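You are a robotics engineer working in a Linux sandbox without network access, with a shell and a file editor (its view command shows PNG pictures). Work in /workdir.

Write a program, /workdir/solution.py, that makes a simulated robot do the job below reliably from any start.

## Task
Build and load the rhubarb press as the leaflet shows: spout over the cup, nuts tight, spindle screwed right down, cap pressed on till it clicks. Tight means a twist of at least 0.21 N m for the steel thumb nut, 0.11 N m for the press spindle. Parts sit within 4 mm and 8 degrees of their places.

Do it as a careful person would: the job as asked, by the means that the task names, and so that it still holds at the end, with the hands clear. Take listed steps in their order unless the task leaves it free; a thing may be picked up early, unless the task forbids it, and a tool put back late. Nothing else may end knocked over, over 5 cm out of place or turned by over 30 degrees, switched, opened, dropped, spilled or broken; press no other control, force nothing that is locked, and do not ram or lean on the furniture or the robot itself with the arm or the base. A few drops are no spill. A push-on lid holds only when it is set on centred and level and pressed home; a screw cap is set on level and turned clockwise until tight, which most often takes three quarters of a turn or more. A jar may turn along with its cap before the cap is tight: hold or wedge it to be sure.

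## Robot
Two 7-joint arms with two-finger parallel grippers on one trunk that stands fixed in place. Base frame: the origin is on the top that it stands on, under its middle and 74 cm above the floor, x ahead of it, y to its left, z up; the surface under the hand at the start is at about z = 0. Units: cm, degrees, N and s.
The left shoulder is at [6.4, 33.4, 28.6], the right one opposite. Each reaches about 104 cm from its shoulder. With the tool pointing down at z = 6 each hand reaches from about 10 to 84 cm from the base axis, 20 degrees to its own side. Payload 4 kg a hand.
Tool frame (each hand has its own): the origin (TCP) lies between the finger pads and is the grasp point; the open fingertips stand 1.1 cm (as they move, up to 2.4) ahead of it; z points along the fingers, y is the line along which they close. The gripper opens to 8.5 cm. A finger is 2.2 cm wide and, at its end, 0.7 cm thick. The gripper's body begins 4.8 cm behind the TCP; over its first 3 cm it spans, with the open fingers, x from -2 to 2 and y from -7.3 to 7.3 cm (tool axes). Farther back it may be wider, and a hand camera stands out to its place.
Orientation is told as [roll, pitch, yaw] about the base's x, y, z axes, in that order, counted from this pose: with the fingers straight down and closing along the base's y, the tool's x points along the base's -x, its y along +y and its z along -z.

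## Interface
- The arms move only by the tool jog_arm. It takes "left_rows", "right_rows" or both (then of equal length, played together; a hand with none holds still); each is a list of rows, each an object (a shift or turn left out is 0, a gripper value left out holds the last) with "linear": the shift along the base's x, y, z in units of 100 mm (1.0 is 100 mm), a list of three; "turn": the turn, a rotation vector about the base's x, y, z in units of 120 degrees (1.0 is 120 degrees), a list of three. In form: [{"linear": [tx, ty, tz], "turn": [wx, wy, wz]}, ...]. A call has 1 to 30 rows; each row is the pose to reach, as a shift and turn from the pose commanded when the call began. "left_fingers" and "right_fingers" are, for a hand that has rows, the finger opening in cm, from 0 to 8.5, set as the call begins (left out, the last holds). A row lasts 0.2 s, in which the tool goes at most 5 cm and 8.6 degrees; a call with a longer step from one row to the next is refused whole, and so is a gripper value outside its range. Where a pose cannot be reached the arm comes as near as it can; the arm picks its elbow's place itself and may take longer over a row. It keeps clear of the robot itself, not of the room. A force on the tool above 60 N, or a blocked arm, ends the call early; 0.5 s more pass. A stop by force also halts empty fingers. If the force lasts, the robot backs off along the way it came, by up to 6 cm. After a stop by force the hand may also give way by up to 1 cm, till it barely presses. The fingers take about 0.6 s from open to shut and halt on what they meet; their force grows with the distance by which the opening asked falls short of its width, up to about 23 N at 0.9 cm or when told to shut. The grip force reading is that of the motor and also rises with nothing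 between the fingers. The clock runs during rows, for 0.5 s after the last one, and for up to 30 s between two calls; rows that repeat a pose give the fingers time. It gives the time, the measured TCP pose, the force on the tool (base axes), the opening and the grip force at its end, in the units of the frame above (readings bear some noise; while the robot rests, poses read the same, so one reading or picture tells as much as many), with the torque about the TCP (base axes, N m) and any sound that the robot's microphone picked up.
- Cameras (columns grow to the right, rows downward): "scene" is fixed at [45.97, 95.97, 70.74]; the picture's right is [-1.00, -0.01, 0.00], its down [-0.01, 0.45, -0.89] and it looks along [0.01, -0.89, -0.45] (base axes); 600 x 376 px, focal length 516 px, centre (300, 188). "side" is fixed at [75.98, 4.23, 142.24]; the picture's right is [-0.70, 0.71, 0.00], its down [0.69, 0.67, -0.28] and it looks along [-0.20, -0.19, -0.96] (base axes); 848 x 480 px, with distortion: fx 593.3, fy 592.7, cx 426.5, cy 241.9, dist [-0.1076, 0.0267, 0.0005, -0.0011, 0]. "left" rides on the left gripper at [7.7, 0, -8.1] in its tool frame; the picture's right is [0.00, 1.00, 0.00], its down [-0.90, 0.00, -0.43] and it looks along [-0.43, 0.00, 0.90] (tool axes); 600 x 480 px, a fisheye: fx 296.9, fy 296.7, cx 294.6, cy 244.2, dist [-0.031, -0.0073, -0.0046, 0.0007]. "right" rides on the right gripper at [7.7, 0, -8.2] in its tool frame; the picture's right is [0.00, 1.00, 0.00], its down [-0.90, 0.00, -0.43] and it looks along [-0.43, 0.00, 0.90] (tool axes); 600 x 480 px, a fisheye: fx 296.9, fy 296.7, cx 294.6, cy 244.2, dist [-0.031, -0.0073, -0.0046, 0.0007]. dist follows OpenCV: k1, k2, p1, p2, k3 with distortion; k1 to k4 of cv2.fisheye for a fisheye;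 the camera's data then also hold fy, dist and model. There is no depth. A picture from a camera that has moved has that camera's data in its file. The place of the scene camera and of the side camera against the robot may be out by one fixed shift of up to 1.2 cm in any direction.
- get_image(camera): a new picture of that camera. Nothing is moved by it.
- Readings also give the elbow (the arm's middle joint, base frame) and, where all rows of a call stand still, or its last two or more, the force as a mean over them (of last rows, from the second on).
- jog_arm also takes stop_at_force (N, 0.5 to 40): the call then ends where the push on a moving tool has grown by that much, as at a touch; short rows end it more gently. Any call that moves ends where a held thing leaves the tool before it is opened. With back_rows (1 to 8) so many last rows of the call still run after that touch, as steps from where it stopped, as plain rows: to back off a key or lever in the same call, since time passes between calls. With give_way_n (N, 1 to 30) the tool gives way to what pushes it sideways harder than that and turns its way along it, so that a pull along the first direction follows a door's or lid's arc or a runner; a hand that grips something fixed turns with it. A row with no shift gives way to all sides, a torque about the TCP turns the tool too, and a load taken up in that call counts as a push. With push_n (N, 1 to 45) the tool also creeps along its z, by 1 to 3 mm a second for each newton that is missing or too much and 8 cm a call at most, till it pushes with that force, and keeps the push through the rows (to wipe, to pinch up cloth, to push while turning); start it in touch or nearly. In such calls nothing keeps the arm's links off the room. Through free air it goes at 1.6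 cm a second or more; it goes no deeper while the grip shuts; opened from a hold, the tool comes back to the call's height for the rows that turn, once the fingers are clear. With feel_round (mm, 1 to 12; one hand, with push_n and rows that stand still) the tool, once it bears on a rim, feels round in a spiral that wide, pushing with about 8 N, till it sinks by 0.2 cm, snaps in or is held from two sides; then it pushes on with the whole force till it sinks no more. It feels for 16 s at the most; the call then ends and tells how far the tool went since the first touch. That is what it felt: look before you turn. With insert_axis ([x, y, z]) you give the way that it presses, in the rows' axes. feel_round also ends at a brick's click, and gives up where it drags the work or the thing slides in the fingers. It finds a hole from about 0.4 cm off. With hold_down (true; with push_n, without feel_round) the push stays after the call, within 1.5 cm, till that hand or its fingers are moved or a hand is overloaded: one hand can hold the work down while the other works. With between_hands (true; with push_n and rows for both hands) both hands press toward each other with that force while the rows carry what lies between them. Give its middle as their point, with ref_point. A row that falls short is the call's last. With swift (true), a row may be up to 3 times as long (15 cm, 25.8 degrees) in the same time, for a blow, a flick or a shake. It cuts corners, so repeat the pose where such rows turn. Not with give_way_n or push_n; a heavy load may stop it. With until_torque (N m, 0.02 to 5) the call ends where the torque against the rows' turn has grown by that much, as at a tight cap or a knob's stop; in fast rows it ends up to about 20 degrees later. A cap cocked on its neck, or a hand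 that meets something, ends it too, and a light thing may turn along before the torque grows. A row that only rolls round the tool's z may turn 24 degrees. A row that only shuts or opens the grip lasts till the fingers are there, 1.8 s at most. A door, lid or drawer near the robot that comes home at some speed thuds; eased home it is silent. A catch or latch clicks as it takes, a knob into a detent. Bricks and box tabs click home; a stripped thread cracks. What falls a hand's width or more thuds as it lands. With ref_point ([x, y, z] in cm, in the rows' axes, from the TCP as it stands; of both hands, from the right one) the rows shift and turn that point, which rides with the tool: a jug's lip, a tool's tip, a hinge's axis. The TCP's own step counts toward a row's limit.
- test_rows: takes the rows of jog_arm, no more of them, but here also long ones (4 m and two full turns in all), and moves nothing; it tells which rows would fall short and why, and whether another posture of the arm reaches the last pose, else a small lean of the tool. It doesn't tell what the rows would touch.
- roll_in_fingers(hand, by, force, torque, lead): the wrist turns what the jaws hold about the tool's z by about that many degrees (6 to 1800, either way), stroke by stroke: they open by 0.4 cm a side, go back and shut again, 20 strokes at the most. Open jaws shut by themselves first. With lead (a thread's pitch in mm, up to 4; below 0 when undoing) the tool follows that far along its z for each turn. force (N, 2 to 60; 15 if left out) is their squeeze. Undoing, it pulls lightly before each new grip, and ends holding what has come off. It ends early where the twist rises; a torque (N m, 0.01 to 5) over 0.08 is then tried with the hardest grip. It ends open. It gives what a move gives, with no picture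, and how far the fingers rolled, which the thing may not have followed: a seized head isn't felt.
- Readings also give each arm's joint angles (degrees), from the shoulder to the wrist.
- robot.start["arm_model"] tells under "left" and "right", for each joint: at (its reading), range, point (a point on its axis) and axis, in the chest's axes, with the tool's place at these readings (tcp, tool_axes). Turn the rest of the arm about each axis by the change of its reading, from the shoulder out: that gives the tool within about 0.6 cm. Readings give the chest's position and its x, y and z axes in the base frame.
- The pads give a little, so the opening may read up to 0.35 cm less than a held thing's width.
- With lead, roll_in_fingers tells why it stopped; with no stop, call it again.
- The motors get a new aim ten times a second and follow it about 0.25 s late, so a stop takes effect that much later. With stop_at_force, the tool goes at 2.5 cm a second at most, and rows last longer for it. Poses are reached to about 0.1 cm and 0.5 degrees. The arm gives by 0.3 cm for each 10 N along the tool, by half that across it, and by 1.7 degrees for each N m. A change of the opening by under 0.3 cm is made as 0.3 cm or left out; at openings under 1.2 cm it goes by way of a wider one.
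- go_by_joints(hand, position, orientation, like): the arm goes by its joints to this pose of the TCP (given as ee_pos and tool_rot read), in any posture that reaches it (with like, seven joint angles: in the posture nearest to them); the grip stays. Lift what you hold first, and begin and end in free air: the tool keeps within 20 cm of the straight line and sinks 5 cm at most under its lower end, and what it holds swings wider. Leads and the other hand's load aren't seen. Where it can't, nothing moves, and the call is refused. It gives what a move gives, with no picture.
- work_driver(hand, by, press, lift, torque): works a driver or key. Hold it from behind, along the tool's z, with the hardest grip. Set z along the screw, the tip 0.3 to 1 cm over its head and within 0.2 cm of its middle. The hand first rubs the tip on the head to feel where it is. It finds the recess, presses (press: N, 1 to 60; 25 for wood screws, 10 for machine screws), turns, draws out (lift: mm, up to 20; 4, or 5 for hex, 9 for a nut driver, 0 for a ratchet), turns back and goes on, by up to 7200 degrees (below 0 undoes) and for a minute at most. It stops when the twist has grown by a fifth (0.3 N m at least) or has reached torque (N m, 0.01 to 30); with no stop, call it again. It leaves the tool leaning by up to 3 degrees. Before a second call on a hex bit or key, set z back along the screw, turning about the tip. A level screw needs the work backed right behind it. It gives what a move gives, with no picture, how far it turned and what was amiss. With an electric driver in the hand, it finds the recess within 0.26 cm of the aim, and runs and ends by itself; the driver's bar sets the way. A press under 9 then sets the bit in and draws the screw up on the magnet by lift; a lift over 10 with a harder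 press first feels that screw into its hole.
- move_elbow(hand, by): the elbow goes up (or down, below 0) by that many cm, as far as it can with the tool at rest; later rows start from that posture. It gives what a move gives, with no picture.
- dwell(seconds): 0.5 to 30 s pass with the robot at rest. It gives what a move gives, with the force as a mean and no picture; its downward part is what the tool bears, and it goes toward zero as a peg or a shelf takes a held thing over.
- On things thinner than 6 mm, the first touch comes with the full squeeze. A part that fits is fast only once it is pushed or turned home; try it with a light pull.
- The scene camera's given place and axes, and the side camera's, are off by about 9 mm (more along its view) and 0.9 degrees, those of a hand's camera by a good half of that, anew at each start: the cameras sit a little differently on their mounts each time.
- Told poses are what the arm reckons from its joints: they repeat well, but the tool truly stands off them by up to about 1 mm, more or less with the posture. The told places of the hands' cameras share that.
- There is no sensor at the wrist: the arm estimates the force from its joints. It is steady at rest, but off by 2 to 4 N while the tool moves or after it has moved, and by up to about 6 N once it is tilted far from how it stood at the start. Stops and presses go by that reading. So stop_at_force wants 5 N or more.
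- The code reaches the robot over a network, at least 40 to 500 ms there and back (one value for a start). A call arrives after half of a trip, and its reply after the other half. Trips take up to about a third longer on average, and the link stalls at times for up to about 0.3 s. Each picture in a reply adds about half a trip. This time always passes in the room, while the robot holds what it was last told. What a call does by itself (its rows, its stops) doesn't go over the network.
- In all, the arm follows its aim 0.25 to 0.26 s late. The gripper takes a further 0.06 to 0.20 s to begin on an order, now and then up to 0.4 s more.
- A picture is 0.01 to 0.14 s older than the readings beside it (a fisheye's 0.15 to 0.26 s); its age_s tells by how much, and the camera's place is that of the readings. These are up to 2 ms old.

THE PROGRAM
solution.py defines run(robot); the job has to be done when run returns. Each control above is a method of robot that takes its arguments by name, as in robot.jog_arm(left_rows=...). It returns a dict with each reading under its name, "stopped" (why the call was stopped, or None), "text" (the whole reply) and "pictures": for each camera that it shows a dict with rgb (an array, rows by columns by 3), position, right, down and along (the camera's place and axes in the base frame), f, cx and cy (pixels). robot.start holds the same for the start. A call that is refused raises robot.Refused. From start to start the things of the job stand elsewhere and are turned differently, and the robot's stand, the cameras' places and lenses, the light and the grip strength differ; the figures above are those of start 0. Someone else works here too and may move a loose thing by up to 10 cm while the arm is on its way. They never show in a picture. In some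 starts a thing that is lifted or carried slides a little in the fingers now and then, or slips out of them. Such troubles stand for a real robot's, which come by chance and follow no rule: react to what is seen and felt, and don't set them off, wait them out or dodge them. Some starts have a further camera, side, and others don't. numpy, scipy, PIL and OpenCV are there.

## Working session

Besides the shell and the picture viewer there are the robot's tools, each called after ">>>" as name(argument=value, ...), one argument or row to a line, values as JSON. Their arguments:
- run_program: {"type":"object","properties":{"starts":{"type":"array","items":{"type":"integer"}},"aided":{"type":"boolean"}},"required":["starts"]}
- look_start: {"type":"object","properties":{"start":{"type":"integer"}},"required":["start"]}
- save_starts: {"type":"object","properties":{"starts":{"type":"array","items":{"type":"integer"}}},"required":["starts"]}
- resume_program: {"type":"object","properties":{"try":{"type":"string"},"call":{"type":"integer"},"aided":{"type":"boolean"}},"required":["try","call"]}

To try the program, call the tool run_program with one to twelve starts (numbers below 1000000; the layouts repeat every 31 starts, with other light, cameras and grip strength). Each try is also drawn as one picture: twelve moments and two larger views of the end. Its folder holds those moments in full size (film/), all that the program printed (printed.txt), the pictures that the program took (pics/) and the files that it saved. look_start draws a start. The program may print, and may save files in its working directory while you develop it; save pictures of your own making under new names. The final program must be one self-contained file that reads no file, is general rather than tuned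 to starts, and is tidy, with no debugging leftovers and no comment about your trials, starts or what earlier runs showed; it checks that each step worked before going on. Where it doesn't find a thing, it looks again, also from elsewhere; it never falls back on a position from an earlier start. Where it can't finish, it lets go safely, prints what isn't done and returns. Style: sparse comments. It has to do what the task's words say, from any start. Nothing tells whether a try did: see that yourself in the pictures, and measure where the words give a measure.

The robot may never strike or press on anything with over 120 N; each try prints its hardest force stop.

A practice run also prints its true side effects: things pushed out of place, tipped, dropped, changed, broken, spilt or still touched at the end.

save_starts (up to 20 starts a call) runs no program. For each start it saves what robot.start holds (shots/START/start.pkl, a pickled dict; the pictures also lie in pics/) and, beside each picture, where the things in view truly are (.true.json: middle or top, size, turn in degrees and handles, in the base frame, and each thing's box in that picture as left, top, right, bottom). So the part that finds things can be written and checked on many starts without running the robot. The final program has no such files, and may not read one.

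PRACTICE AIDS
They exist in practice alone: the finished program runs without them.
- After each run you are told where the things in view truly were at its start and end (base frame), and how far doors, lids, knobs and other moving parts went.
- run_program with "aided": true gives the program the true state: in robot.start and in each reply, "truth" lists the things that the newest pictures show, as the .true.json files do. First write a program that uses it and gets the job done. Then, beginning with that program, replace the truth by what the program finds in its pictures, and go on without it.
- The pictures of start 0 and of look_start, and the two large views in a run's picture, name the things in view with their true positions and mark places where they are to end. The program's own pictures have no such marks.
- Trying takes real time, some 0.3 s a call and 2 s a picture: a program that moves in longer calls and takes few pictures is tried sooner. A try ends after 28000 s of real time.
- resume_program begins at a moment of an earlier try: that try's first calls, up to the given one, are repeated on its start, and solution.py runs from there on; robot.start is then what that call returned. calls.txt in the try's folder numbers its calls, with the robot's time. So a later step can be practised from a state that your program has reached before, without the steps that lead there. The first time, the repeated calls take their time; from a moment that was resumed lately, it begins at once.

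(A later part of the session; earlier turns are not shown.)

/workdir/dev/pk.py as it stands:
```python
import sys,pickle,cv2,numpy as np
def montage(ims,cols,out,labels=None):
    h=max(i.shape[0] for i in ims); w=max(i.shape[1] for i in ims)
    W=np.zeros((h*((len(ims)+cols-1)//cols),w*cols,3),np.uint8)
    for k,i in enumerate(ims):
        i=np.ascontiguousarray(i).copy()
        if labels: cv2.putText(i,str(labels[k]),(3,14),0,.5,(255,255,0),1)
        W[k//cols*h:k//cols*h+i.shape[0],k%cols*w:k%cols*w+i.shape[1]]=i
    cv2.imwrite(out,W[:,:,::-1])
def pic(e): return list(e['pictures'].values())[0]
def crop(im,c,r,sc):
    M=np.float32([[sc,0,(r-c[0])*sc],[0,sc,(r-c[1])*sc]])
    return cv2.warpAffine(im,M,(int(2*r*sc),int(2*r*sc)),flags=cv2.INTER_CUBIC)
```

```bash
cd /workdir && cat src/h_hand.py src/i_plan.py
```

```text
# ---------------------------------------------------------------- one arm at work

class Trouble(Exception):
    """A step did not go as it should."""


class UpsideDown(Exception):
    """The spindle finds no thread in the beam."""


class Hand:
    """One arm with its gripper, its camera and what it holds."""

    def __init__(self, robot, side, world, readings):
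        self.robot, self.side, self.world, self.reply = robot, side, world, readings
        self.arm = Arm(robot.start, side)
        self.aim = self.pose
        self.camera = inv(self.pose) @ View(robot.start["pictures"][side]).told
        self.mount, self.calibrated = np.eye(4), False
        self.load, self.hold, self.seat, self.held, self.lifted_to, self.chances = None, None, None, None, None, 0
        self.sounds = ""
        world.fixtures.append(Shape([tube(5.0, 0, 33, 0.0, *self.arm.shoulder[:2])]))

    def reading(self, name):
        return np.array(self.reply[f"{self.side}_{name}"])

    pose = property(lambda self: reading_frame(self.reply, self.side))
    joints = property(lambda self: self.reading("joint angles"))
    gap = property(lambda self: float(self.reading("finger_gap")))
    force = property(lambda self: self.reading("contact_force"))

    def order(self, control, **arguments):
        self.reply.update(getattr(self.robot, control)(**arguments))
        self.sounds += "".join(line for line in self.reply["text"].splitlines() if line.startswith("heard"))
        if self.load is not None and not self.holding():
            self.aim = self.pose
            raise Trouble(f"the {self.load} slipped out of the fingers")
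        return self.reply["stopped"]

    def holding(self):
        return self.load is not None and self.gap > self.held - min(0.6 * self.held, 0.7)

    def jog(self, poses, fingers=None, **options):
        rows = [{"linear": list((T[:3, 3] - self.aim[:3, 3]) / 10), "turn": list(turn_between(self.aim, T) / 120)} for T in poses]
        if fingers is not None:
            options[self.side + "_fingers"] = float(np.clip(fingers, 0, 8.5))
        stopped = self.order("jog_arm", **{self.side + "_rows": rows}, **options)
        strayed = np.linalg.norm(self.pose[:3, 3] - poses[-1][:3, 3]) > 0.5
        self.aim = self.pose if stopped or strayed or "push_n" in options or "give_way_n" in options else poses[-1]
        return stopped

    def slide(self, goal, step=2.5, **options):
        """Goes straight to a pose; tells why it stopped short, if it did."""
        start = self.aim
        n = max(1, math.ceil(max(np.linalg.norm(goal[:3, 3] - start[:3, 3]) / step, np.linalg.norm(turn_between(start, goal)) / 6)))
        poses = [between(start, goal, (i + 1) / n) for i in range(n)]
        for first in range(0, n, 30):
            stopped = self.jog(poses[first:first + 30], **options)
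            if stopped:
                return stopped
        return None

    def fingers(self, gap):
        self.jog([self.aim] * 3, gap)

    def press(self, force, **options):
        """Pushes straight down."""
        return self.jog([self.aim] * 5, push_n=force, insert_axis=[0, 0, -1], **options)

    def turn_about(self, point, degrees, force):
        """Turns anticlockwise about the upright through a point, pushing down the while."""
        n = math.ceil(abs(degrees) / 6)
        rows = [{"turn": [0, 0, degrees * (i + 1) / n / 120]} for i in range(n)]
        self.order("jog_arm", **{self.side + "_rows": rows}, ref_point=[*(point - self.aim[:3, 3])[:2], 0], push_n=force, insert_axis=[0, 0, -1])
        self.aim = self.pose

    def swing(self, q, goal=None):
        """Goes by the joints to a posture, in pieces that keep the tool near their chords; a piece that is refused is halved."""
        way = np.linspace(self.joints, q, 25)
        poses = self.arm.chain(way)[0]
        if goal is not None:
            poses[-1] = goal
        done, farthest = 0, 24
        while done < 24:
            for end in range(farthest, done, -1):
                p = poses[done:end + 1, :3, 3]
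                bow = np.linalg.norm(p - np.linspace(p[0], p[-1], len(p)), axis=1).max()
                if bow < 14 and p[:, 2].min() > min(p[0, 2], p[-1, 2]) - 3:
                    break
            angles = Rotation.from_matrix(poses[end, :3, :3] @ DOWN).as_euler("xyz", degrees=True)
            try:
                stopped = self.order("go_by_joints", hand=self.side, position=list(poses[end, :3, 3]), orientation=list(angles), like=list(way[end]))
            except self.robot.Refused:
                if end - done < 3:
                    raise
                farthest = (done + end) // 2
                continue
            self.aim, done, farthest = self.pose if stopped else poses[end], end, 24
            if stopped:
                raise Trouble("stopped on the way: " + stopped)

    def balls(self, gap=None):
        balls = hand_balls(self.gap if gap is None else gap)
        if self.load is None:
            return balls
        cloud = apply(self.seat, SHAPES[kind_of(self.load)].cloud)
        return np.vstack([balls, np.c_[cloud, np.zeros(len(cloud))]])

    def travel(self, q, goal=None):
        """Takes a clear way to a posture; tells whether there was one."""
        for refusals in range(3):
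            path = next(itertools.islice(plan_path(self.arm, self.world, self.balls(), self.joints, q), refusals * 3, None), None)
            if path is None:
                break
            with contextlib.suppress(self.robot.Refused):
                for via in path:
                    self.swing(via, goal if via is q else None)
                return True
        return False

    def reachable(self, ways, gap, most=12):
        """Those of some (cost, posture, ...) that a clear way leads to; like postures are tried only once."""
        tried = []
        for way in ways:
            if len(tried) < most and all(np.abs(way[1] - q).max() > 8 for q in tried):
                tried.append(way[1])
                if next(plan_path(self.arm, self.world, self.balls(gap), self.joints, way[1]), None):
                    yield way

    def shift(self, goal):
        """A short move that ends more exactly than a jog does."""
        q, reached = (v[0] for v in self.arm.refine([self.joints], goal[None]))
        with contextlib.suppress(self.robot.Refused):
            if reached and self.arm.slack(q) > 0.2 and np.abs(q - self.joints).max() < 20:
                return self.swing(q, goal)
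        self.slide(goal)

    def postures(self, poses, balls, give=0.0):
        """A posture for each pose, and what it costs; the cost is infinite where there is none."""
        q, cost = np.zeros((len(poses), 7)), np.full(len(poses), np.inf)
        for swivel in (0, 30, -30, 60, -60):
            left = np.flatnonzero(np.isinf(cost))
            if len(left):
                q[left], slack = self.arm.solve(poses[left], swivel)
                good = (slack > 0.6 - give / 2) & (link_clearance(self.arm, self.world, q[left], balls) > 1.2 - give)
                cost[left[good]] = abs(swivel) / 2 + 20 * np.maximum(1.2 - slack[good], 0)
        return q, cost

    def visit(self, poses, costs=0.0, roll=0):
        """Goes to the handiest of these poses that it can; gives its index, or None."""
        poses, balls = np.array(poses), self.balls()
        q, cost = self.postures(poses, balls)
        cost += costs + 0.2 * np.abs(q - self.joints).max(1) + self.arm.cramped(q, roll)
        cost[self.world.clearance(carry(poses, balls[:, :3]), balls[:, 3]) < 1.5] = np.inf
        for i in np.argsort(cost)[:5]:
            if np.isfinite(cost[i]) and self.travel(q[i], poses[i]):
                return i
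        return None

    def looking(self, at, yaw, pitch, distance):
        T = tool_frame((0, 0, 0), yaw, pitch)
        eye = T @ self.camera @ self.mount
        return shifted(T, at - distance * eye[:3, 2] - eye[:3, 3])

    def look(self):
        """A picture, taken once the arm has come to rest."""
        self.order("dwell", seconds=0.5)
        picture = self.robot.get_image(camera=self.side)["pictures"][self.side]
        return View(picture, self.mount, self.pose, round(self.gap, 2), {self.load: self.pose @ self.seat} if self.load else {})

    def park(self):
        """Folds the arm up over its own shoulder."""
        self.slide(raised(self.aim, np.clip(44 - self.aim[2, 3], 0, 10)))
        q, balls = self.joints, self.balls()
        folded = np.array([[q[0] + swing, -8, 0, 40, 0, 110, q[6]] for swing in (0, 25, -25, 50, -50, 75, -75)])
        if not any(self.travel(posture) for posture in folded[posture_clearance(self.arm, self.world, folded, balls) > 2]):
            raise Trouble(f"the {self.side} arm finds no way to fold up")
        joints = [*self.arm.chain(self.joints)[1][0, 1::2], self.pose[:3, 3]]
        points = np.vstack([np.linspace(a, b, 5) for a, b in zip(joints, joints[1:])])
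        self.world.parked[self.side] = Shape([Solid(frame(p), (6, 6, 6), 0.0) for p in points])


# ---------------------------------------------------------------- choosing grips

ROUND, QUARTERS = range(0, 360, 15), range(0, 360, 90)
PITCHES = (0, 10, -10, 20, -20, 32, -32, 45, -45, 58)
HOVER = 7.0


class Hold:
    """A way to hold a thing: the grip's height and radius from its axis, the least height of the
    fingertips, the width there and the opening to come in with; turns leave the thing the same.

    A hold for tipping a thing over brings its own grips."""

    def __init__(self, height, lowest, width, wide, turns=ROUND, radius=0.0, grips=()):
        self.height, self.lowest, self.width, self.wide, self.turns, self.radius = height, lowest, width, wide, turns, radius
        self.parting, self.grips = min(width + 0.9, 8.5), grips


HOLDS = {
    "cup": Hold(2.3, 1.0, 5.4, 7.2),
    "strainer": Hold(2.25, 1.2, 5.7, 7.4),
    "pan": Hold(1.4, 0.5, 0.3, 2.4, [0], radius=5.35),
    "basket": Hold(5.2, 4.0, 0.65, 2.4, np.arange(16) * 22.5, radius=4.02),
    "bag": Hold(0.95, 0.15, 5.4, 7.4, QUARTERS),
    "disc": Hold(0.55, 0.1, 5.8, 7.4),
    "plate": Hold(2.0, 1.25, 2.8, 4.4),
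    "beam": Hold(1.0, 0.15, 3.4, 5.0, [0, 180]),
    "nut": Hold(1.05, 0.15, 2.85, 4.5),
    "spindle": Hold(4.8, 4.3, 3.0, 4.5),
    "handle": Hold(0.7, 0.12, 2.2, 3.8, [0, 180]),
    "cap": Hold(0.9, 0.25, 2.2, 3.8),
}

# A lying spindle whose collar is hemmed in can be moved by its square, by its thread or end to end; an upturned plate by its rim.
SPARE_HOLDS = {
    "spindle": [Hold(6.8, 0.5, 0.96, 2.3), Hold(2.4, 0.12, 1.2, 2.4), Hold(0.8, 0.12, 1.2, 2.4), Hold(3.85, 0.1, 7.7, 8.5)],
    "plate": [Hold(0.5, 0.1, 7.1, 8.5)],
}


def holds_for(name, pose):
    return [HOLDS[kind_of(name)], *(SPARE_HOLDS.get(name, ()) if lean_of(pose) > 30 else ())]


def lying_grips(hold):
    """Tool poses in the lying spindle's frame, and what they cost; the camera is best placed behind the pin."""
    if hold.width > 7:
        return [(tool_frame((0, 0, hold.height), 0, -90) @ flat(0, 0, 0.35 - tip_lead(hold.width), roll), 50) for roll in (90, -90)]
    grips, height, spare = [], apply(LYING, UP * hold.height)[2], hold is not HOLDS["spindle"]
    for yaw, sign in ((0, -1), (180, 1)):
        for pitch in range(66 if spare else 24, 106, 6):
            depth = min(deepest(height - hold.lowest, pitch - lean_of(LYING)), 0.8) if spare else 0.8
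            if depth > 0.25:
                tool = tool_frame((0, 0, hold.height), yaw, sign * pitch) @ flat(0, 0, depth - tip_lead(hold.width))
                grips.append((tool, 0.8 * abs(pitch - 42) + 25 * (yaw == 0)))
    return grips


def righting_grips(hold, tilt, goal):
    """Tool poses in a round thing's frame that reach it both at its tilt and at another, and what they cost."""
    grips, wall = [], UP * np.linspace(hold.height - 0.45, hold.height + 0.45, 10)[:, None]
    for lean, yaw, aside, depth in itertools.product(range(-180, 181, 10), (0, 180), (-0.6, 0, 0.6), (0.3, 0.6, 0.9)):
        slant = max(abs(lean + tilt), abs(lean + goal))
        tool = frame(UP * hold.height, rot("y", lean)) @ tool_frame((0, 0, 0), yaw) @ flat(aside, 0, depth - tip_lead(hold.width))
        x, _, z = apply(inv(tool), wall).T
        covered = np.mean((np.abs(x) < 0.9) & (z < tip_lead(hold.width) - 0.15))
        if slant < 76 and covered > 0.55:
            grips.append((tool, 0.5 * slant + 60 * (1 - covered) + 5 * abs(aside) - 10 * depth))
    return grips


def off_edge(kind):
    """A hold on a bar that stands on a narrow side, and a pose from which it falls flat."""
    _, high, thick = 2 * SHAPES[kind].bounds.half
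    grips = [(inv(resting(kind, 90, "x")) @ tool_frame(UP * (high - 0.8), yaw, pitch) @ flat(0, 0, -tip_lead(thick)), 0.8 * pitch)
             for yaw in (0, 180) for pitch in (0, 15, 30, 45)]
    return Hold(0, 0, thick, thick + 1.6, [0], grips=grips), resting(kind, 45, "x")


def end_over_end():
    """A hold on one end of the beam, and a pose from which it falls on its other face."""
    hold = copy.copy(HOLDS["beam"])
    hold.grips = [(tool_frame((-7.2, 0, 1.15), 180, pitch) @ flat(0, 0, deepest(1, pitch) - tip_lead(hold.width)), 0) for pitch in (52, 58, 64)]
    return hold, resting("beam", 138)


def deepest(room, pitch):
    """How far the fingertips may reach past a grip that has so much room under it."""
    return (room - 0.8 * abs(math.sin(math.radians(pitch)))) / math.cos(math.radians(pitch))


def standing_grips(kind, hold, plumb):
    """Tool poses in a thing's frame, and what they cost."""
    grips = []
    for pitch in PITCHES:
        depth = min(deepest(hold.height - hold.lowest, pitch), 0.42 if kind == "bag" else 1.6)  # a bag let go from a deep grip tumbles
        if depth > 0.1 and abs(pitch) <= plumb:
            for around in range(-135, 136, 15) if kind == "pan" else [90] if kind == "basket" else [0]:
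                for yaw in (0, 180) if hold.radius else [0]:
                    tool = tool_frame((0, hold.radius, hold.height), yaw, pitch) @ flat(0, 0, depth - tip_lead(hold.width))
                    grips.append((flat(0, 0, 0, around) @ tool, 0.8 * abs(pitch)))
    return grips


def rate_grips(hand, name, poses, grips, rise, gaps, give=0.0):
    """For each pose of a thing and each grip: the posture with the hand raised over it, and a cost; give eases the margins."""
    world, kind = hand.world, kind_of(name)
    tools = (poses[:, None] @ grips[None]).reshape(-1, 4, 4)
    balls = np.vstack([hand_balls(gap) for gap in gaps])
    body = balls[balls[:, 3] > 0.5]
    own = np.array([(SHAPES[kind].distance(apply(grip, body[:, :3])) - body[:, 3]).min() for grip in grips])
    points = carry(tools, balls[:, :3])
    room = np.where(((points[..., 2] - balls[:, 3]).min(1) > -give) & np.tile(own > 0.2 - 2 * give, len(poses)), 2.0, -1.0)
    for dz in np.linspace(0, rise, 3 + int(rise / 1.6)):
        left = room > 0.1 - give
        room[left] = np.minimum(room[left], world.clearance(points[left] + UP * dz, balls[:, 3], [name], sunk=9, most=2))
    q, cost = np.zeros((len(tools), 7)), np.full(len(tools), np.inf)
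    left = np.flatnonzero(room > 0.1 - give)
    if len(left):
        low, price = hand.postures(tools[left], balls, give)
        lifted = tools[left]
        lifted[:, 2, 3] += rise
        q[left], reached = hand.arm.refine(low, lifted)
        reached &= (hand.arm.slack(q[left]) > 0.4 - give / 2) & (q[left, 5] * low[:, 5] > 0)
        cost[left] = np.where(reached, price + 60 * np.maximum(1 - room[left], 0) ** 2, np.inf)
    return q.reshape(len(poses), len(grips), 7), cost.reshape(len(poses), len(grips))


def turned(pose, turns):
    return np.array([pose @ flat(0, 0, 0, turn) for turn in turns])
```

```bash
cd /workdir && cat src/j_eye.py; for f in dev/go.sh dev/build.sh dev/bars.py dev/from.py dev/full.py dev/release.sh dev/log.sh dev/flip.py; do echo "=== $f"; cat $f; done
```

```text
# ---------------------------------------------------------------- looking about

class Scout:
    """Moves a hand's camera about and keeps the world up to date."""

    def __init__(self, robot):
        self.robot, self.world = robot, World()
        readings = dict(robot.start)
        self.hands = [Hand(robot, side, self.world, readings) for side in ("left", "right")]
        self.hand = self.main = None
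        self.astray, self.doubts = {}, collections.Counter()

    def use(self, hand):
        if hand is not self.hand:
            for other in self.hands:
                if other is not hand and other.side not in self.world.parked:
                    other.park()
            self.world.parked.pop(hand.side, None)
            self.hand = hand

    def look_at(self, place, earlier=(), distance=43.0, pitches=(25, 10, -8)):
        """A list with one view from above a place, turned well away from the earlier ones, or with none."""
        hand = self.hand
        for choice in (pitches, (42, 58)):
            ways = [(yaw, pitch, distance + more) for yaw in ROUND for pitch in choice for more in (0, 6)
                    if all(abs(wrap(yaw - heading(-view.tool[:3, 0]))) >= 80 for view in earlier)]
            costs = np.array([16 * choice.index(pitch) + 3 * (far - distance) for _, pitch, far in ways])
            if ways and hand.visit([hand.looking(place, *way) for way in ways], costs) is not None:
                return [hand.look()]
        return []

    def look_round(self, place, count, *how):
        views = []
        for _ in range(count):
            views += self.look_at(place, views, *how)
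        return views

    def roll_round(self):
        """Views of the base from close above, between which only the wrist rolls."""
        hand, views = self.hand, []
        above = self.world.poses["base"][:3, 3] + 24 * UP
        if hand.visit([tool_frame(above, yaw) for yaw in ROUND]) is not None:
            q = hand.joints
            for roll in np.array([120, 0, -120]) * math.copysign(1, q[6]):
                if hand.travel(np.r_[q[:6], roll]):
                    views.append(hand.look())
        return views

    def calibrate(self, views, rolled=()):
        """Calibrates the camera in use; tells whether the views showed the base."""
        hand, views = self.hand, [*views, *rolled]
        hand.mount, base = calibrate(self.world, views, hand.camera, hand.mount, rolled)
        note("calibrated", len(views), np.r_[hand.mount[:3, 3], Rotation.from_matrix(hand.mount[:3, :3]).as_rotvec()], base is not None and base[:3, 3])
        hand.calibrated = True
        for view in views:
            view.pose = view.told @ hand.mount
        if base is not None:
            self.world.put("base", base)
        return base is not None

    def find_base(self):
        """Finds the base, and calibrates the nearer arm's camera on it; gives the views taken."""
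        world, start = self.world, self.robot.start
        views = [View(picture, tool=reading_frame(start, name) if name in ("left", "right") else None, gap=8.5)
                 for name, picture in start["pictures"].items()]
        places = likely_places(world, views)
        for _ in range(8):
            if not places:
                break
            place, views, found = places.pop(0), [], []
            self.use(min(self.hands, key=lambda hand: np.linalg.norm(hand.arm.shoulder - place)))
            world.poses.clear()
            for _ in range(2):
                if not found:
                    views += self.look_at(place, views)
                    found = [pose for view in views[-1:] for score, pose in Chart(world, [view], place, 30, 0.4).search("base") if score > 0.25]
            if found:
                world.poses["base"] = found[0]
                for _ in range(2):
                    views += self.look_at(found[0][:3, 3], views)
                if len(views) > 1 and self.calibrate(views):
                    return views
                places.insert(0, found[0][:3, 3])
        raise Trouble("the press base is not to be found")

    def take_stock(self, views):
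        """Finds all that the views show; gives points spread over the bench."""
        world = self.world
        for view in views:
            view.pose = view.told @ self.hand.mount
        world.poses = {"base": world.poses["base"]}
        chart = Chart(world, views, world.poses["base"][:2, 3], 62, 0.3)
        top = chart.bench()[1]
        for name in NAMES:
            pose = find(world, chart, name, ndimage.binary_dilation(top, iterations=10))
            if pose is not None:
                world.poses[name] = pose
        chart.layers.clear()
        map_clutter(world, views, [hand.arm.shoulder for hand in self.hands])
        for hand in self.hands:
            hand.arm.low[1] = -40
        return chart.cells[::20, ::20][ndimage.binary_erosion(top, iterations=30)[::20, ::20]]

    def survey(self):
        """Finds every part, looking more closely wherever one is, or may be, far from all views."""
        world = self.world
        views = self.find_base()
        self.main = self.hand
        bench, tried = self.take_stock(views), [world.poses["base"][:3, 3]]
        self.calibrate(views, self.roll_round())
        for _ in range(5):
            missing = [name for name in NAMES if name not in world.poses and name not in ("leaflet", "holder")]
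            wanted = np.array([pose[:3, 3] for name, pose in world.poses.items() if name != "leaflet"]) * [1, 1, 0]
            wanted = wanted[distances(wanted, tried).min(1) > 19]
            if missing and not len(wanted):
                wanted = bench[(distances(bench, tried).min(1) > 17) & ~world.hidden(views[0], bench)]
            note("survey", len(views), "missing", missing, "wanted", len(wanted))
            if not len(wanted):
                break
            for _ in range(3):
                if len(wanted):
                    near = distances(wanted, wanted) < 17
                    group = near[np.argmax(near.sum(1) - 0.1 * distances(wanted, tried[:1])[:, 0])]
                    tried.append(wanted[group].mean(0))
                    views += self.look_at(tried[-1], (), 41)
                    wanted = wanted[~group]
            bench = self.take_stock(views)

    def check(self, name, views, least):
        """Whether a loose thing still stands where it was; None where the views can't tell."""
        pose, fit = fit_resting(self.world, name, self.world.poses[name], views, (8, 5, 3, 2, 1.5))
        if max(sight.share for sight in fit.sights) < 0.3:
            return None
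        note("check", name, fit.support, pose[:2, 3] - self.world.poses[name][:2, 3])
        if name == "cap" and hole_shows(reversed_cap(pose), views) > hole_shows(pose, views) + 15:
            return False
        there = bool(fit.support > max(least - 0.08 * self.doubts[name], 0.2))
        if there:
            self.world.put(name, pose)
        return there

    def look_closely(self, name, place):
        """Whether a part lies at a place; notes how."""
        world = self.world
        world.poses[name] = flat(*place[:2])
        views = self.look_round(np.r_[place[:2], 1.0], 3, 20, (-8, 5, 25))
        del world.poses[name]
        pose = likeliest_rest(world, name, place, views) if views else None
        if pose is not None:
            world.poses[name] = pose
        return name in world.poses

    def search(self, name, last, views=()):
        """Looks for a thing in ever wider circles round its last known pose, and at last all over the bench."""
        world, views, tried, guess = self.world, list(views), [], None
        near, middle = middle_of(name, last), world.poses["base"][:3, 3]
        skip = [name, *world.built] if name == "base" else [name]
        for place, count, distance, half in ((near, 0, 0, 12), (near, 1, 32, 16), (near, 2, 36, 24), (near, 3, 46, 45), (middle, 3, 52, 60)):
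            if place is middle and self.hand.load is None:
                self.use(self.main)
            views += self.look_round(place * [1, 1, 0], count, distance)
            if not views:
                continue
            chart = Chart(world, views, place, half, 0.25, skip)
            pose = find(world, chart, name)
            note("search", name, len(views), pose is not None and middle_of(name, pose)[:2] - near[:2])
            if pose is not None and (kind_of(name) not in HOLDS or name == "spindle" and not on_its_side(pose)):
                return world.put(name, pose)
            guess = pose if guess is None else guess
            for spot in [*([] if pose is None else [middle_of(name, pose)]), *(chart.blots(name) if kind_of(name) in HOLDS else [])]:
                if all(np.linalg.norm((spot - other)[:2]) > 1.5 for other in tried):
                    tried.append(spot)
                    if self.look_closely(name, spot):
                        return
        if guess is None:
            raise Trouble(f"the {name} is not to be found")
        world.put(name, guess)
=== dev/go.sh
#!/bin/bash
# go.sh [run call [redo]]
cd /workdir; if [ -n "$1" ]; then echo "RESUME=('$1',$2); REDO='$3'" > /tmp/res.py; else echo > /tmp/res.py; fi
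dev/build.sh dev/full.py /tmp/res.py
=== dev/build.sh
#!/bin/bash
cd /workdir; python3 - "$@" <<'PY'
import sys,glob
fs=sorted(glob.glob('src/[a-x]_*.py'))+['dev/z_dev.py']+sys.argv[1:]
open('solution.py','w').write('\n\n\n'.join(open(f).read().strip() for f in fs)+'\n')
PY
python3 -m py_compile solution.py
=== dev/bars.py
DEV['cap']=1100; TRIES=4
def true_of(job,name):
    ts=[t for t in DEV['truth'] if KIND.get(t['name'])==kind_of(name)]
    if not ts: return 'unseen',None
    t=ts[0]; return f"true {t['centre']} t{t['tilt']} err {np.array(t['centre'])-middle_of(name,job.world.poses[name])}",t['tilt']
def toss(job,name,rng):
    job.fetch(name,PLACES[name]); h=job.hand; p=next(job.free_spots(name,job.world.poses['base'][:3,3])); a=rng.uniform(35,60)
    goals=[frame(p+UP*rng.uniform(8,11),rot('z',y)@rot('x',a*s))@frame(-SHAPES[name].middle)@inv(h.seat) for y in range(0,360,45) for s in(1,-1)]
    h.visit(goals); at=h.pose@h.seat; h.load=None; h.fingers(8); h.slide(h.aim@flat(0,0,-4)); Scout.search(job,name,at)
@guarded
def run(robot):
    job=begin(robot,RESUME); job.survey(); mark('survey'); W=job.world; rng=np.random.default_rng(int(abs(robot.start['left_ee_pos'][0])*100))
    job.persist(job.turn_over,'beam'); note('FLIPPED',*true_of(job,'beam')); mark('flipped')
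    for k in range(6):
        job.persist(lambda n:toss(job,n,rng),'handle'); t=true_of(job,'handle'); note('TOSSED',*t)
        if t[1]==90:
            job.persist(lambda n:job.fetch(n,PLACES[n]),'handle'); job.empty_hand(); note('RIGHTED',*true_of(job,'handle')); break
    job.withdraw()
=== dev/from.py
@guarded
def run(robot):
    p=Proxy(robot); p.start=pickle.load(open('/workdir/shots/159/start.pkl','rb')); pickle.dump(p.start,open('start.pkl','wb')); job=DEV['job']=Job(p)
    job.hands[0].reply.update(robot.dwell(seconds=.5))
    for h in job.hands: h.aim=h.pose
    job.hands[0].fingers(8.5); W=job.world; job.survey(); left=list(PLACES)
    while left[0]!='beam':
        n=left.pop(0); W.poses[n]=W.poses['base']@PLACES[n].rest; W.built.append(n)
    note('beam' in W.poses and W.poses['beam'][:3,3]); mark('survey')
    try:
        while left:
            job.fit(left[0]); truth(job,kind_of(left[0])); mark(left.pop(0))
    except (Trouble, robot.Refused) as t: print(t); note('GAVE UP',t)
    job.withdraw()
_cs=Chart.search
Chart.search=lambda s,kind,*a,**k: [(1,flat(45.27,44.53,0,-135))] if kind=='base' else _cs(s,kind,*a,**k)
=== dev/full.py
TRIES=7
@guarded
def run(robot):
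    job=begin(robot,RESUME); job.left=[n for n in PLACES if n not in job.world.built or n==REDO]
    try:
        if not RESUME: job.survey(); mark('survey')
        job.build()
    except (Trouble, UpsideDown, robot.Refused) as t: print(t); note('GAVE UP',t)
    job.withdraw()
    print("not done: " + ", ".join(job.left) if job.left else "the press is built and loaded")
=== dev/release.sh
#!/bin/bash
# the self-contained program: the sources without their note(...) lines
cd /workdir; python3 - <<'PY'
import glob,re
fs=sorted(glob.glob('src/[a-x]_*.py'))
s='\n\n\n'.join(open(f).read().strip() for f in fs)+'\n'
s=''.join(l for l in s.splitlines(True) if not re.match(r'\s*note\(',l))
assert 'note(' not in s
open('solution.py','w').write(s)
PY
python3 -m py_compile solution.py && wc -l solution.py; python3 -m pyflakes solution.py 2>/dev/null
=== dev/log.sh
#!/bin/bash
# log.sh run [exclude-regex] [from-line]
grep -v -E "${2:-check|anchor|jog_arm -> $}" /workdir/runs/$1/log.txt | sed -E 's/ +/ /g; s/-0\.( |\])/0\1/g; s/([ \[-])0\.([0-9])/\1.\2/g; s/ 0\. / 0 /g;s/ 0\. / 0 /g; s/stopped in row/row/; s/ \((right|left) hand\)//' | tail -n +${3:-1} | cut -c1-${4:-160}
=== dev/flip.py
import sys; sys.path.insert(0,'/workdir/dev')
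from lib import *
run=sys.argv[1]; c=[int(l[1:].split('|')[0]) for l in open(f'/workdir/runs/{run}/log.txt') if 'MARK survey' in l][0]
job=job_at(run,c); W,h=job.world,job.hand
hold,rest=end_over_end(); grips=np.array([g for g,_ in hold.grips]); balls=np.vstack([hand_balls(g) for g in (hold.width,hold.wide)]); body=balls[balls[:,3]>.5]
print('own',[round((SHAPES['beam'].distance(apply(g,body[:,:3]))-body[:,3]).min(),2) for g in grips])
print('low pick',[round((apply(g,balls[:,:3])[:,2]-balls[:,3]).min(),2) for g in grips])
print('low put',[round((apply(rest@g,balls[:,:3])[:,2]-balls[:,3]).min(),2) for g in grips],[round(lean_of(rest@g@frame(axes=DOWN))) for g in grips])
print('pick',rate_grips(h,'beam',turned(W.poses['beam'],[0,180]),grips,HOVER,(hold.width,hold.wide))[1])
for spot in itertools.islice(job.free_spots('beam',W.poses['beam'][:3,3]),8):
    st=Place(flat(*spot)@rest,ROUND,on_base=False)
    print(spot,rate_grips(h,'beam',st.poses(W),grips,HOVER,(hold.width,hold.parting))[1].min(0), rate_grips(h,'beam',turned(flat(*spot),ROUND),grips,HOVER,(hold.width,hold.parting))[1].min(0))
```

```bash
cd /workdir && cat dev/z_dev.py; cat dev/lib.py; cat dev/sub.py; dev/log.sh 071_start14 | tail -30
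```

```text
import pickle, traceback, time, sys, os
np.set_printoptions(precision=2, suppress=True, linewidth=200)
DEV = dict(calls=0, n=0, job=None, log=[], truth={}, t0=time.time())
RESUME = REDO = None
KIND={'press base':'base','juice cup':'cup','juice strainer':'strainer','juice pan':'pan','press basket':'basket','rhubarb pulp bag':'bag','drain disc':'disc','press plate':'plate','press beam':'beam','press handle':'handle','steel thumb nut':'nut','press spindle':'spindle','spindle cap':'cap'}
def fmt(a):
    if isinstance(a,(float,np.floating)): return f'{a:.2f}'
    if isinstance(a,np.ndarray) and a.ndim==0: return fmt(a.item())
    if isinstance(a,np.ndarray) and a.shape==(6,): return str(np.r_[a[:3],np.degrees(a[3:])])
    return str(a)
def note(*a, dev=None):
    tag=''
    if a[0]=='MARK' and a[-1]!='s': return mark(' '.join(a[1:]))
    if dev is not None:
        view,fit=dev; s=fit.sights[0]; DEV['n']+=1; tag=f"#{DEV['n']}"
        im=(255*(view.rgb/255)**.7).astype(np.uint8); im=cv2.resize(im,None,fx=2,fy=2,interpolation=cv2.INTER_CUBIC)
        for s in fit.sights:
          if s.view is view and len(s.points):
            for q,m,k in zip(s.pixels(fit.x)*2+.5,s.misses(fit.x),s.contrast):
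                cv2.circle(im,(int(round(q[0])),int(round(q[1]))),1,(0,255,255) if abs(m)<.7 and k>.02 else (255,255,0) if k>.02 else (255,0,255),-1)
        cv2.imwrite(f"fit{DEV['n']:03d}.jpg",im[:,:,::-1])
    with open('log.txt','a') as f: print(f"[{DEV['calls']}|p{len(DEV['log'])}]{tag}",*map(fmt,a),file=f)
def state(job):
    w=job.world
    d=dict(world={k:v for k,v in w.__dict__.items() if k not in('fixtures','parked')},parked={k:[s.pose for s in v.solids] for k,v in w.parked.items()},
      hands=[{k:v for k,v in h.__dict__.items() if k not in('robot','world','arm','reply','hold')} for h in job.hands],hand=job.hand.side,
      job={k:v for k,v in job.__dict__.items() if k not in('robot','world','hands','hand','main')},main=job.main.side)
    return copy.deepcopy(d)
def restore(job,d):
    job.world.__dict__.update(d['world']); job.__dict__.update(d['job'])
    job.world.parked={k:Shape([Solid(p,(6,6,6),0.0) for p in v]) for k,v in d['parked'].items()}
    for h,v in zip(job.hands,d['hands']): h.__dict__.update(v); h.arm.low[1]=-40
    job.main=[h for h in job.hands if h.side==d.get('main',d['hand'])][0]
    job.hand=[h for h in job.hands if h.side==d['hand']][0]
def mark(tag):
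    note('MARK',tag,round(time.time()-DEV['t0']),'s')
    d=state(DEV['job']); d['reply']=dict(DEV['job'].hand.reply); d['reply'].pop('pictures',None)
    if d['world']['gaps'] is not None: d['world']['gaps']=np.float16(d['world']['gaps'])
    pickle.dump(d,open(f"state{DEV['calls']}.pkl",'wb'))
class Proxy:
    def __init__(s,robot): s.robot=robot; s.start=robot.start; s.Refused=robot.Refused
    def __getattr__(s,name):
        def call(**k):
            if time.time()-DEV['t0']>DEV.get('cap',2700): raise SystemError('real time cap')
            DEV['calls']+=1
            try: r=getattr(s.robot,name)(**k)
            except s.Refused as e: DEV['calls']-=1; note('refused',name,str(e)[:24],DEV['job'].hand.joints.round() if DEV['job'].hand else '',np.round(k.get('like',0)),np.round(k.get('position',0))); raise
            if name=='get_image':
                j=DEV['job']; h=j.hand
                if 'truth' in r: DEV['truth']=r['truth']
                DEV['log'].append(dict(pic={a:b for a,b in r['pictures'][k['camera']].items()},tool=h.pose,gap=h.gap,mount=h.mount,load=h.load,seat=h.seat,poses=dict(j.world.poses),built=list(j.world.built),truth=r.get('truth'),call=DEV['calls']))
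            elif r.get('stopped') or name in('roll_in_fingers',) or 'push_n' in k or any(w in r['text'].lower() for w in('sound','heard','click','thud')):
                note(name,'->',' | '.join(l for l in r['text'].split('\n') if not l.startswith(('left_','right_','chest','clock','left j','right j'))).replace('; the commanded pose now lies on the row\'s line, as far along as the tool got','').replace('the force on the tool changed by as much as was asked','force'))
            return r
        return call
def begin(robot,resume=None):
    p=Proxy(robot)
    if resume:
        run_,call=resume
        d=pickle.load(open(f'/workdir/runs/{run_}/state{call}.pkl','rb')); d['world']['gaps']=np.float32(d['world']['gaps'])
        p.start=pickle.load(open(f'/workdir/runs/{run_}/start.pkl','rb')); DEV['calls']=call
    pickle.dump(p.start,open('start.pkl','wb')); DEV['t0']=time.time()
    job=DEV['job']=Job(p)
    if resume: restore(job,d); job.hand.reply.update(d['reply'])
    return job
def guarded(f):
    def run(robot):
        try: f(robot)
        except Exception as e:
            tb=traceback.extract_tb(sys.exc_info()[2]); msg=f'EXC {e!r} '+' < '.join(f'{t.name}:{t.lineno}' for t in tb[::-1][:6]); print(msg); note(msg)
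        pickle.dump(DEV['log'],open('views.pkl','wb'))
    return run

def truth(job,*kinds):
    job.hand.look(); B=inv(job.world.poses['base'])
    note('TRUTH',*[f"{KIND.get(t['name'])}{apply(B,t['centre'])} y{wrap(t['yaw']-yaw_of(inv(B))):.0f} t{t['tilt']}" for t in DEV['truth'] if KIND.get(t['name']) in kinds])
import sys,pickle,time,glob,json
sys.path.insert(0,'/workdir/dev')
from pk import *
for _f in sorted(glob.glob('/workdir/src/[a-x]_*.py')): exec(compile(open(_f).read(),_f,'exec'))
np.set_printoptions(precision=2,suppress=True,linewidth=170)

KIND={'press base':'base','juice cup':'cup','juice strainer':'strainer','juice pan':'pan','press basket':'basket','rhubarb pulp bag':'bag','drain disc':'disc','press plate':'plate','press beam':'beam','press handle':'handle','steel thumb nut':'nut','press spindle':'spindle','spindle cap':'cap','rhubarb press leaflet':'leaflet'}
def true_poses(things):
    out={}
    for t in things:
        k=KIND.get(t['name'])
        if k is None: continue
        c=np.array(t['centre']); R=rot('z',t['yaw'])
        if k=='base': T=frame(c+R@[0,3.5,-9.2],R)
        elif k=='pan': T=frame(c+R@[0,1.35,-1.1],R)
        elif k=='leaflet': T=frame(c+R@[0,-9.65,-13.3],R)
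        elif k=='spindle':
            T=frame(c,R); T=T@flat(0,0,-3.85) if t['tilt']<20 else T
        else: T=frame(c-[0,0,t['size'][2]/2],R)
        if k in('bag','nut'): k+='2' if k+'1' in out else '1'
        out[k]=T
    return out
def start_truth(s):
    th={}
    for f in sorted(glob.glob(f'/workdir/shots/{s%31}/pics/*.true.json')):
        for t in json.load(open(f))['things']: th[(t['name'],tuple(t['centre']))]=t
    return list(th.values())
def draw_fit(fit,size=400,maxn=8,out=None,pad=10):
    ims=[]
    for s in fit.sights[:maxn]:
        if len(s.points)<3: continue
        px=s.pixels(fit.x); c=(px.min(0)+px.max(0))/2; rr=(px.max(0)-px.min(0)).max()/2+pad; sc=size/2/rr
        im=crop((255*(s.view.rgb/255)**.7).astype(np.uint8),c,rr,sc); im=cv2.resize(im,(size,size))
        for q,m,k in zip((px-c+rr)*sc,s.misses(fit.x),s.contrast):
            cv2.circle(im,(int(round(q[0])),int(round(q[1]))),1,(0,255,255) if abs(m)<.7 and k>.02 else (255,255,0) if k>.02 else (255,0,255),-1)
        ims.append(im)
    if out: montage(ims,min(len(ims),1600//size),out)
    return ims
def survey(s,run=None):
    f=sorted(glob.glob(f'/workdir/runs/*_start{s}/survey.pkl'))[-1]
    L=pickle.load(open(f,'rb'))
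    return [View(e['pic'],tool=e['tool'],gap=round(e['gap'],2)) for e in L],L
def gam(rgb): return (255*np.clip(rgb/255,0,1)**.7).astype(np.uint8)
def vec(T): return np.r_[T[:3,3],Rotation.from_matrix(T[:3,:3]).as_rotvec(degrees=True)]
def calibrated(s):
    V,L=survey(s); P=true_poses(start_truth(s)); W=World()
    st=pickle.load(open(f'/workdir/shots/{s%31}/start.pkl','rb')); side=L[0]['side']; cam=inv(reading_frame(st,side))@View(st['pictures'][side]).told
    W.poses['base']=Chart(W,V[:1],P['base'][:2,3],22,.4).search('base')[0][1]
    M,W.poses['base']=calibrate(W,V,cam,np.eye(4))
    for v in V: v.pose=v.told@M
    return V,W,P
def note(*a): print(*a)
class FakeRobot:
    def __init__(s,k): s.start=pickle.load(open(f'/workdir/shots/{k%31}/start.pkl','rb'))
def run_views(run):
    L=pickle.load(open(f'/workdir/runs/{run}/views.pkl','rb'))
    return [View(e['pic'],e['mount'],e['tool'],round(e['gap'],2),{e['load']:e['tool']@e['seat']} if e['load'] else {}) for e in L],L
def world_of(e):
    W=World(); W.poses=dict(e['poses']); W.built=list(e['built']); return W
def zoom(v,p,r,size=400):
    c=v.project(p); rr=r*v.f[0]/np.linalg.norm(p-v.pose[:3,3]); return cv2.resize(crop(gam(v.rgb),c,rr,size/2/rr),(size,size)),(lambda P:(v.project(P)-c+rr)*size/2/rr)
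def job_at(run,call):
    import types
    g=globals(); keep=g['note']; exec(open('/workdir/dev/z_dev.py').read(),g); g['note']=lambda *a,**k:print(*map(fmt,a))
    d=pickle.load(open(f'/workdir/runs/{run}/state{call}.pkl','rb')); d['world']['gaps']=np.float32(d['world']['gaps'])
    r=types.SimpleNamespace(start=pickle.load(open(f'/workdir/runs/{run}/start.pkl','rb')),Refused=KeyError)
    job=Job(r); restore(job,d); job.hand.reply.update(d['reply']); return job
def height_map(W,out='/workdir/pics/m1.png'):
    h=(W.gaps<0).sum(2)*GRAIN; im=cv2.applyColorMap(np.uint8(np.clip(h*9,0,255)),cv2.COLORMAP_VIRIDIS); im=cv2.resize(im,None,fx=4,fy=4,interpolation=0)
    px=lambda p:np.int32((p-W.corner[:2])/GRAIN*4)
    for n,T in W.poses.items(): cv2.polylines(im,[px(footprint(n,T)[:,0])],True,(255,255,255))
    for p in ((6.4,33.4),(6.4,-33.4),(0,0)): cv2.circle(im,tuple(map(int,px(np.array(p)))),25,(0,0,255))
    if getattr(W,'walls',None) is not None:
        g=np.dstack(np.meshgrid(*[np.arange(len(im))/4*GRAIN]*2))+W.corner[:2]; im[(g@W.walls[:,:2].T+W.walls[:,2]).max(-1)>0]//=2
    cv2.imwrite(out,im[::-1]); return im[::-1,:,::-1]
import glob
def sub(f,a,b):
    f=glob.glob(f'/workdir/src/{f}_*.py')[0] if len(f)==1 else f
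    s=open(f).read(); assert a in s,(f,a); open(f,'w').write(s.replace(a,b,1))
def subr(f,a,z,b):
    "replace from marker a up to (not including) marker z"
    f=glob.glob(f'/workdir/src/{f}_*.py')[0] if len(f)==1 else f
    s=open(f).read(); i=s.index(a); j=len(s) if z is None else s.index(z,i+1); open(f,'w').write(s[:i]+b+s[j:])
[57|p14] jog_arm -> row 4: force
[57|p14] lowered .62 [ 1.7 -2.9 -2.7]
[63|p15] search beam 1 [.07 .11]
[72|p18] rests beam .82 [171, -31] free .82 173 .61 -.06 [25.77 .74 .88]
[72|p18] tip left beam [ 37.68 -14.34 0 ] 47.43 58.00
[81|p19] gripped beam 3.40 [ 1.7 -2.2 7. ]
[83|p20]#3 seat beam .81 [ .03 .02 .01 0 -.07 -.02]
[84|p20] TROUBLE beam no way leads to the beam's place
[85|p20] TROUBLE beam no way leads to the beam's place
[87|p20] refused go_by_joints it found no way there; n [-26. 20. -37. 108. -43. 82. 125.] [ 72. 42. -32. 86. 53. 108. -136.] [26. -4. 26.]
[88|p20] refused go_by_joints it found no way there; n [ 21. 30. -34. 97. 3. 94. 0.] [ 76. 43. -32. 85. 57. 109. -148.] [24. -6. 27.]
[90|p20] refused go_by_joints it found no way there; n [ 78. 42. -28. 85. 55. 107. -146.] [ 78. 65. -32. 81. 64. 101. -161.] [ 24. -10. 9.]
[91|p20] refused go_by_joints it found no way there; n [ 80. 53. -27. 83. 58. 102. -153.] [ 78. 65. -32. 81. 64. 101. -161.] [ 24. -10. 9.]
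[91|p20] refused go_by_joints it found no way there; n [ 80. 53. -27. 83. 58. 102. -153.] [ 78. 59. -31. 82. 62. 102. -157.] [24. -9. 14.]
[92|p20] refused go_by_joints it found no way there; n [ 80. 55. -27. 82. 59. 101. -154.] [ 78. 65. -32. 81. 64. 101. -161.] [ 24. -10. 9.]
[92|p20] refused go_by_joints it found no way there; n [ 80. 55. -27. 82. 59. 101. -154.] [ 78. 60. -31. 82. 62. 102. -158.] [24. -9. 13.]
[92|p20] refused go_by_joints it found no way there; n [ 80. 55. -27. 82. 59. 101. -154.] [ 78. 58. -31. 82. 61. 103. -157.] [25. -9. 15.]
[94|p20] refused go_by_joints it found no way there; n [ 78. 49. -29. 85. 57. 104. -152.] [ 78. 65. -32. 81. 64. 101. -161.] [ 24. -10. 9.]
[95|p20] refused go_by_joints it found no way there; n [ 80. 56. -26. 83. 58. 100. -155.] [ 78. 65. -32. 81. 64. 101. -161.] [ 24. -10. 9.]
[95|p20] refused go_by_joints it found no way there; n [ 80. 56. -26. 83. 58. 100. -155.] [ 78. 61. -31. 82. 62. 102. -159.] [24. -9. 12.]
[95|p20] refused go_by_joints it found no way there; n [ 80. 56. -26. 83. 58. 100. -155.] [ 78. 59. -31. 82. 61. 102. -158.] [24. -9. 14.]
[95|p20] refused go_by_joints it found no way there; n [ 80. 56. -26. 83. 58. 100. -155.] [ 78. 58. -30. 83. 61. 102. -157.] [24. -9. 15.]
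[98|p20] refused go_by_joints it found no way there; n [ 77. 43. -30. 84. 56. 108. -147.] [ 78. 65. -32. 81. 64. 101. -161.] [ 24. -10. 9.]
[99|p20] refused go_by_joints it found no way there; n [ 80. 53. -27. 82. 58. 102. -152.] [ 78. 65. -32. 81. 64. 101. -161.] [ 24. -10. 9.]
[99|p20] refused go_by_joints it found no way there; n [ 80. 53. -27. 82. 58. 102. -152.] [ 78. 59. -32. 82. 62. 103. -158.] [24. -9. 14.]
[100|p20] refused go_by_joints it found no way there; n [ 79. 56. -28. 82. 59. 102. -155.] [ 78. 65. -32. 81. 64. 101. -161.] [ 24. -10. 9.]
[100|p20] refused go_by_joints it found no way there; n [ 79. 56. -28. 82. 59. 102. -155.] [ 78. 60. -32. 82. 62. 102. -158.] [24. -9. 13.]
[100|p20] refused go_by_joints it found no way there; n [ 79. 56. -28. 82. 59. 102. -155.] [ 78. 58. -31. 82. 62. 103. -157.] [24. -9. 15.]
[100|p20] TROUBLE beam no way leads to the beam's place
[100|p20] EXC Trouble('the beam could not be fitted') persist:2366 < run:2501 < run:2478
```

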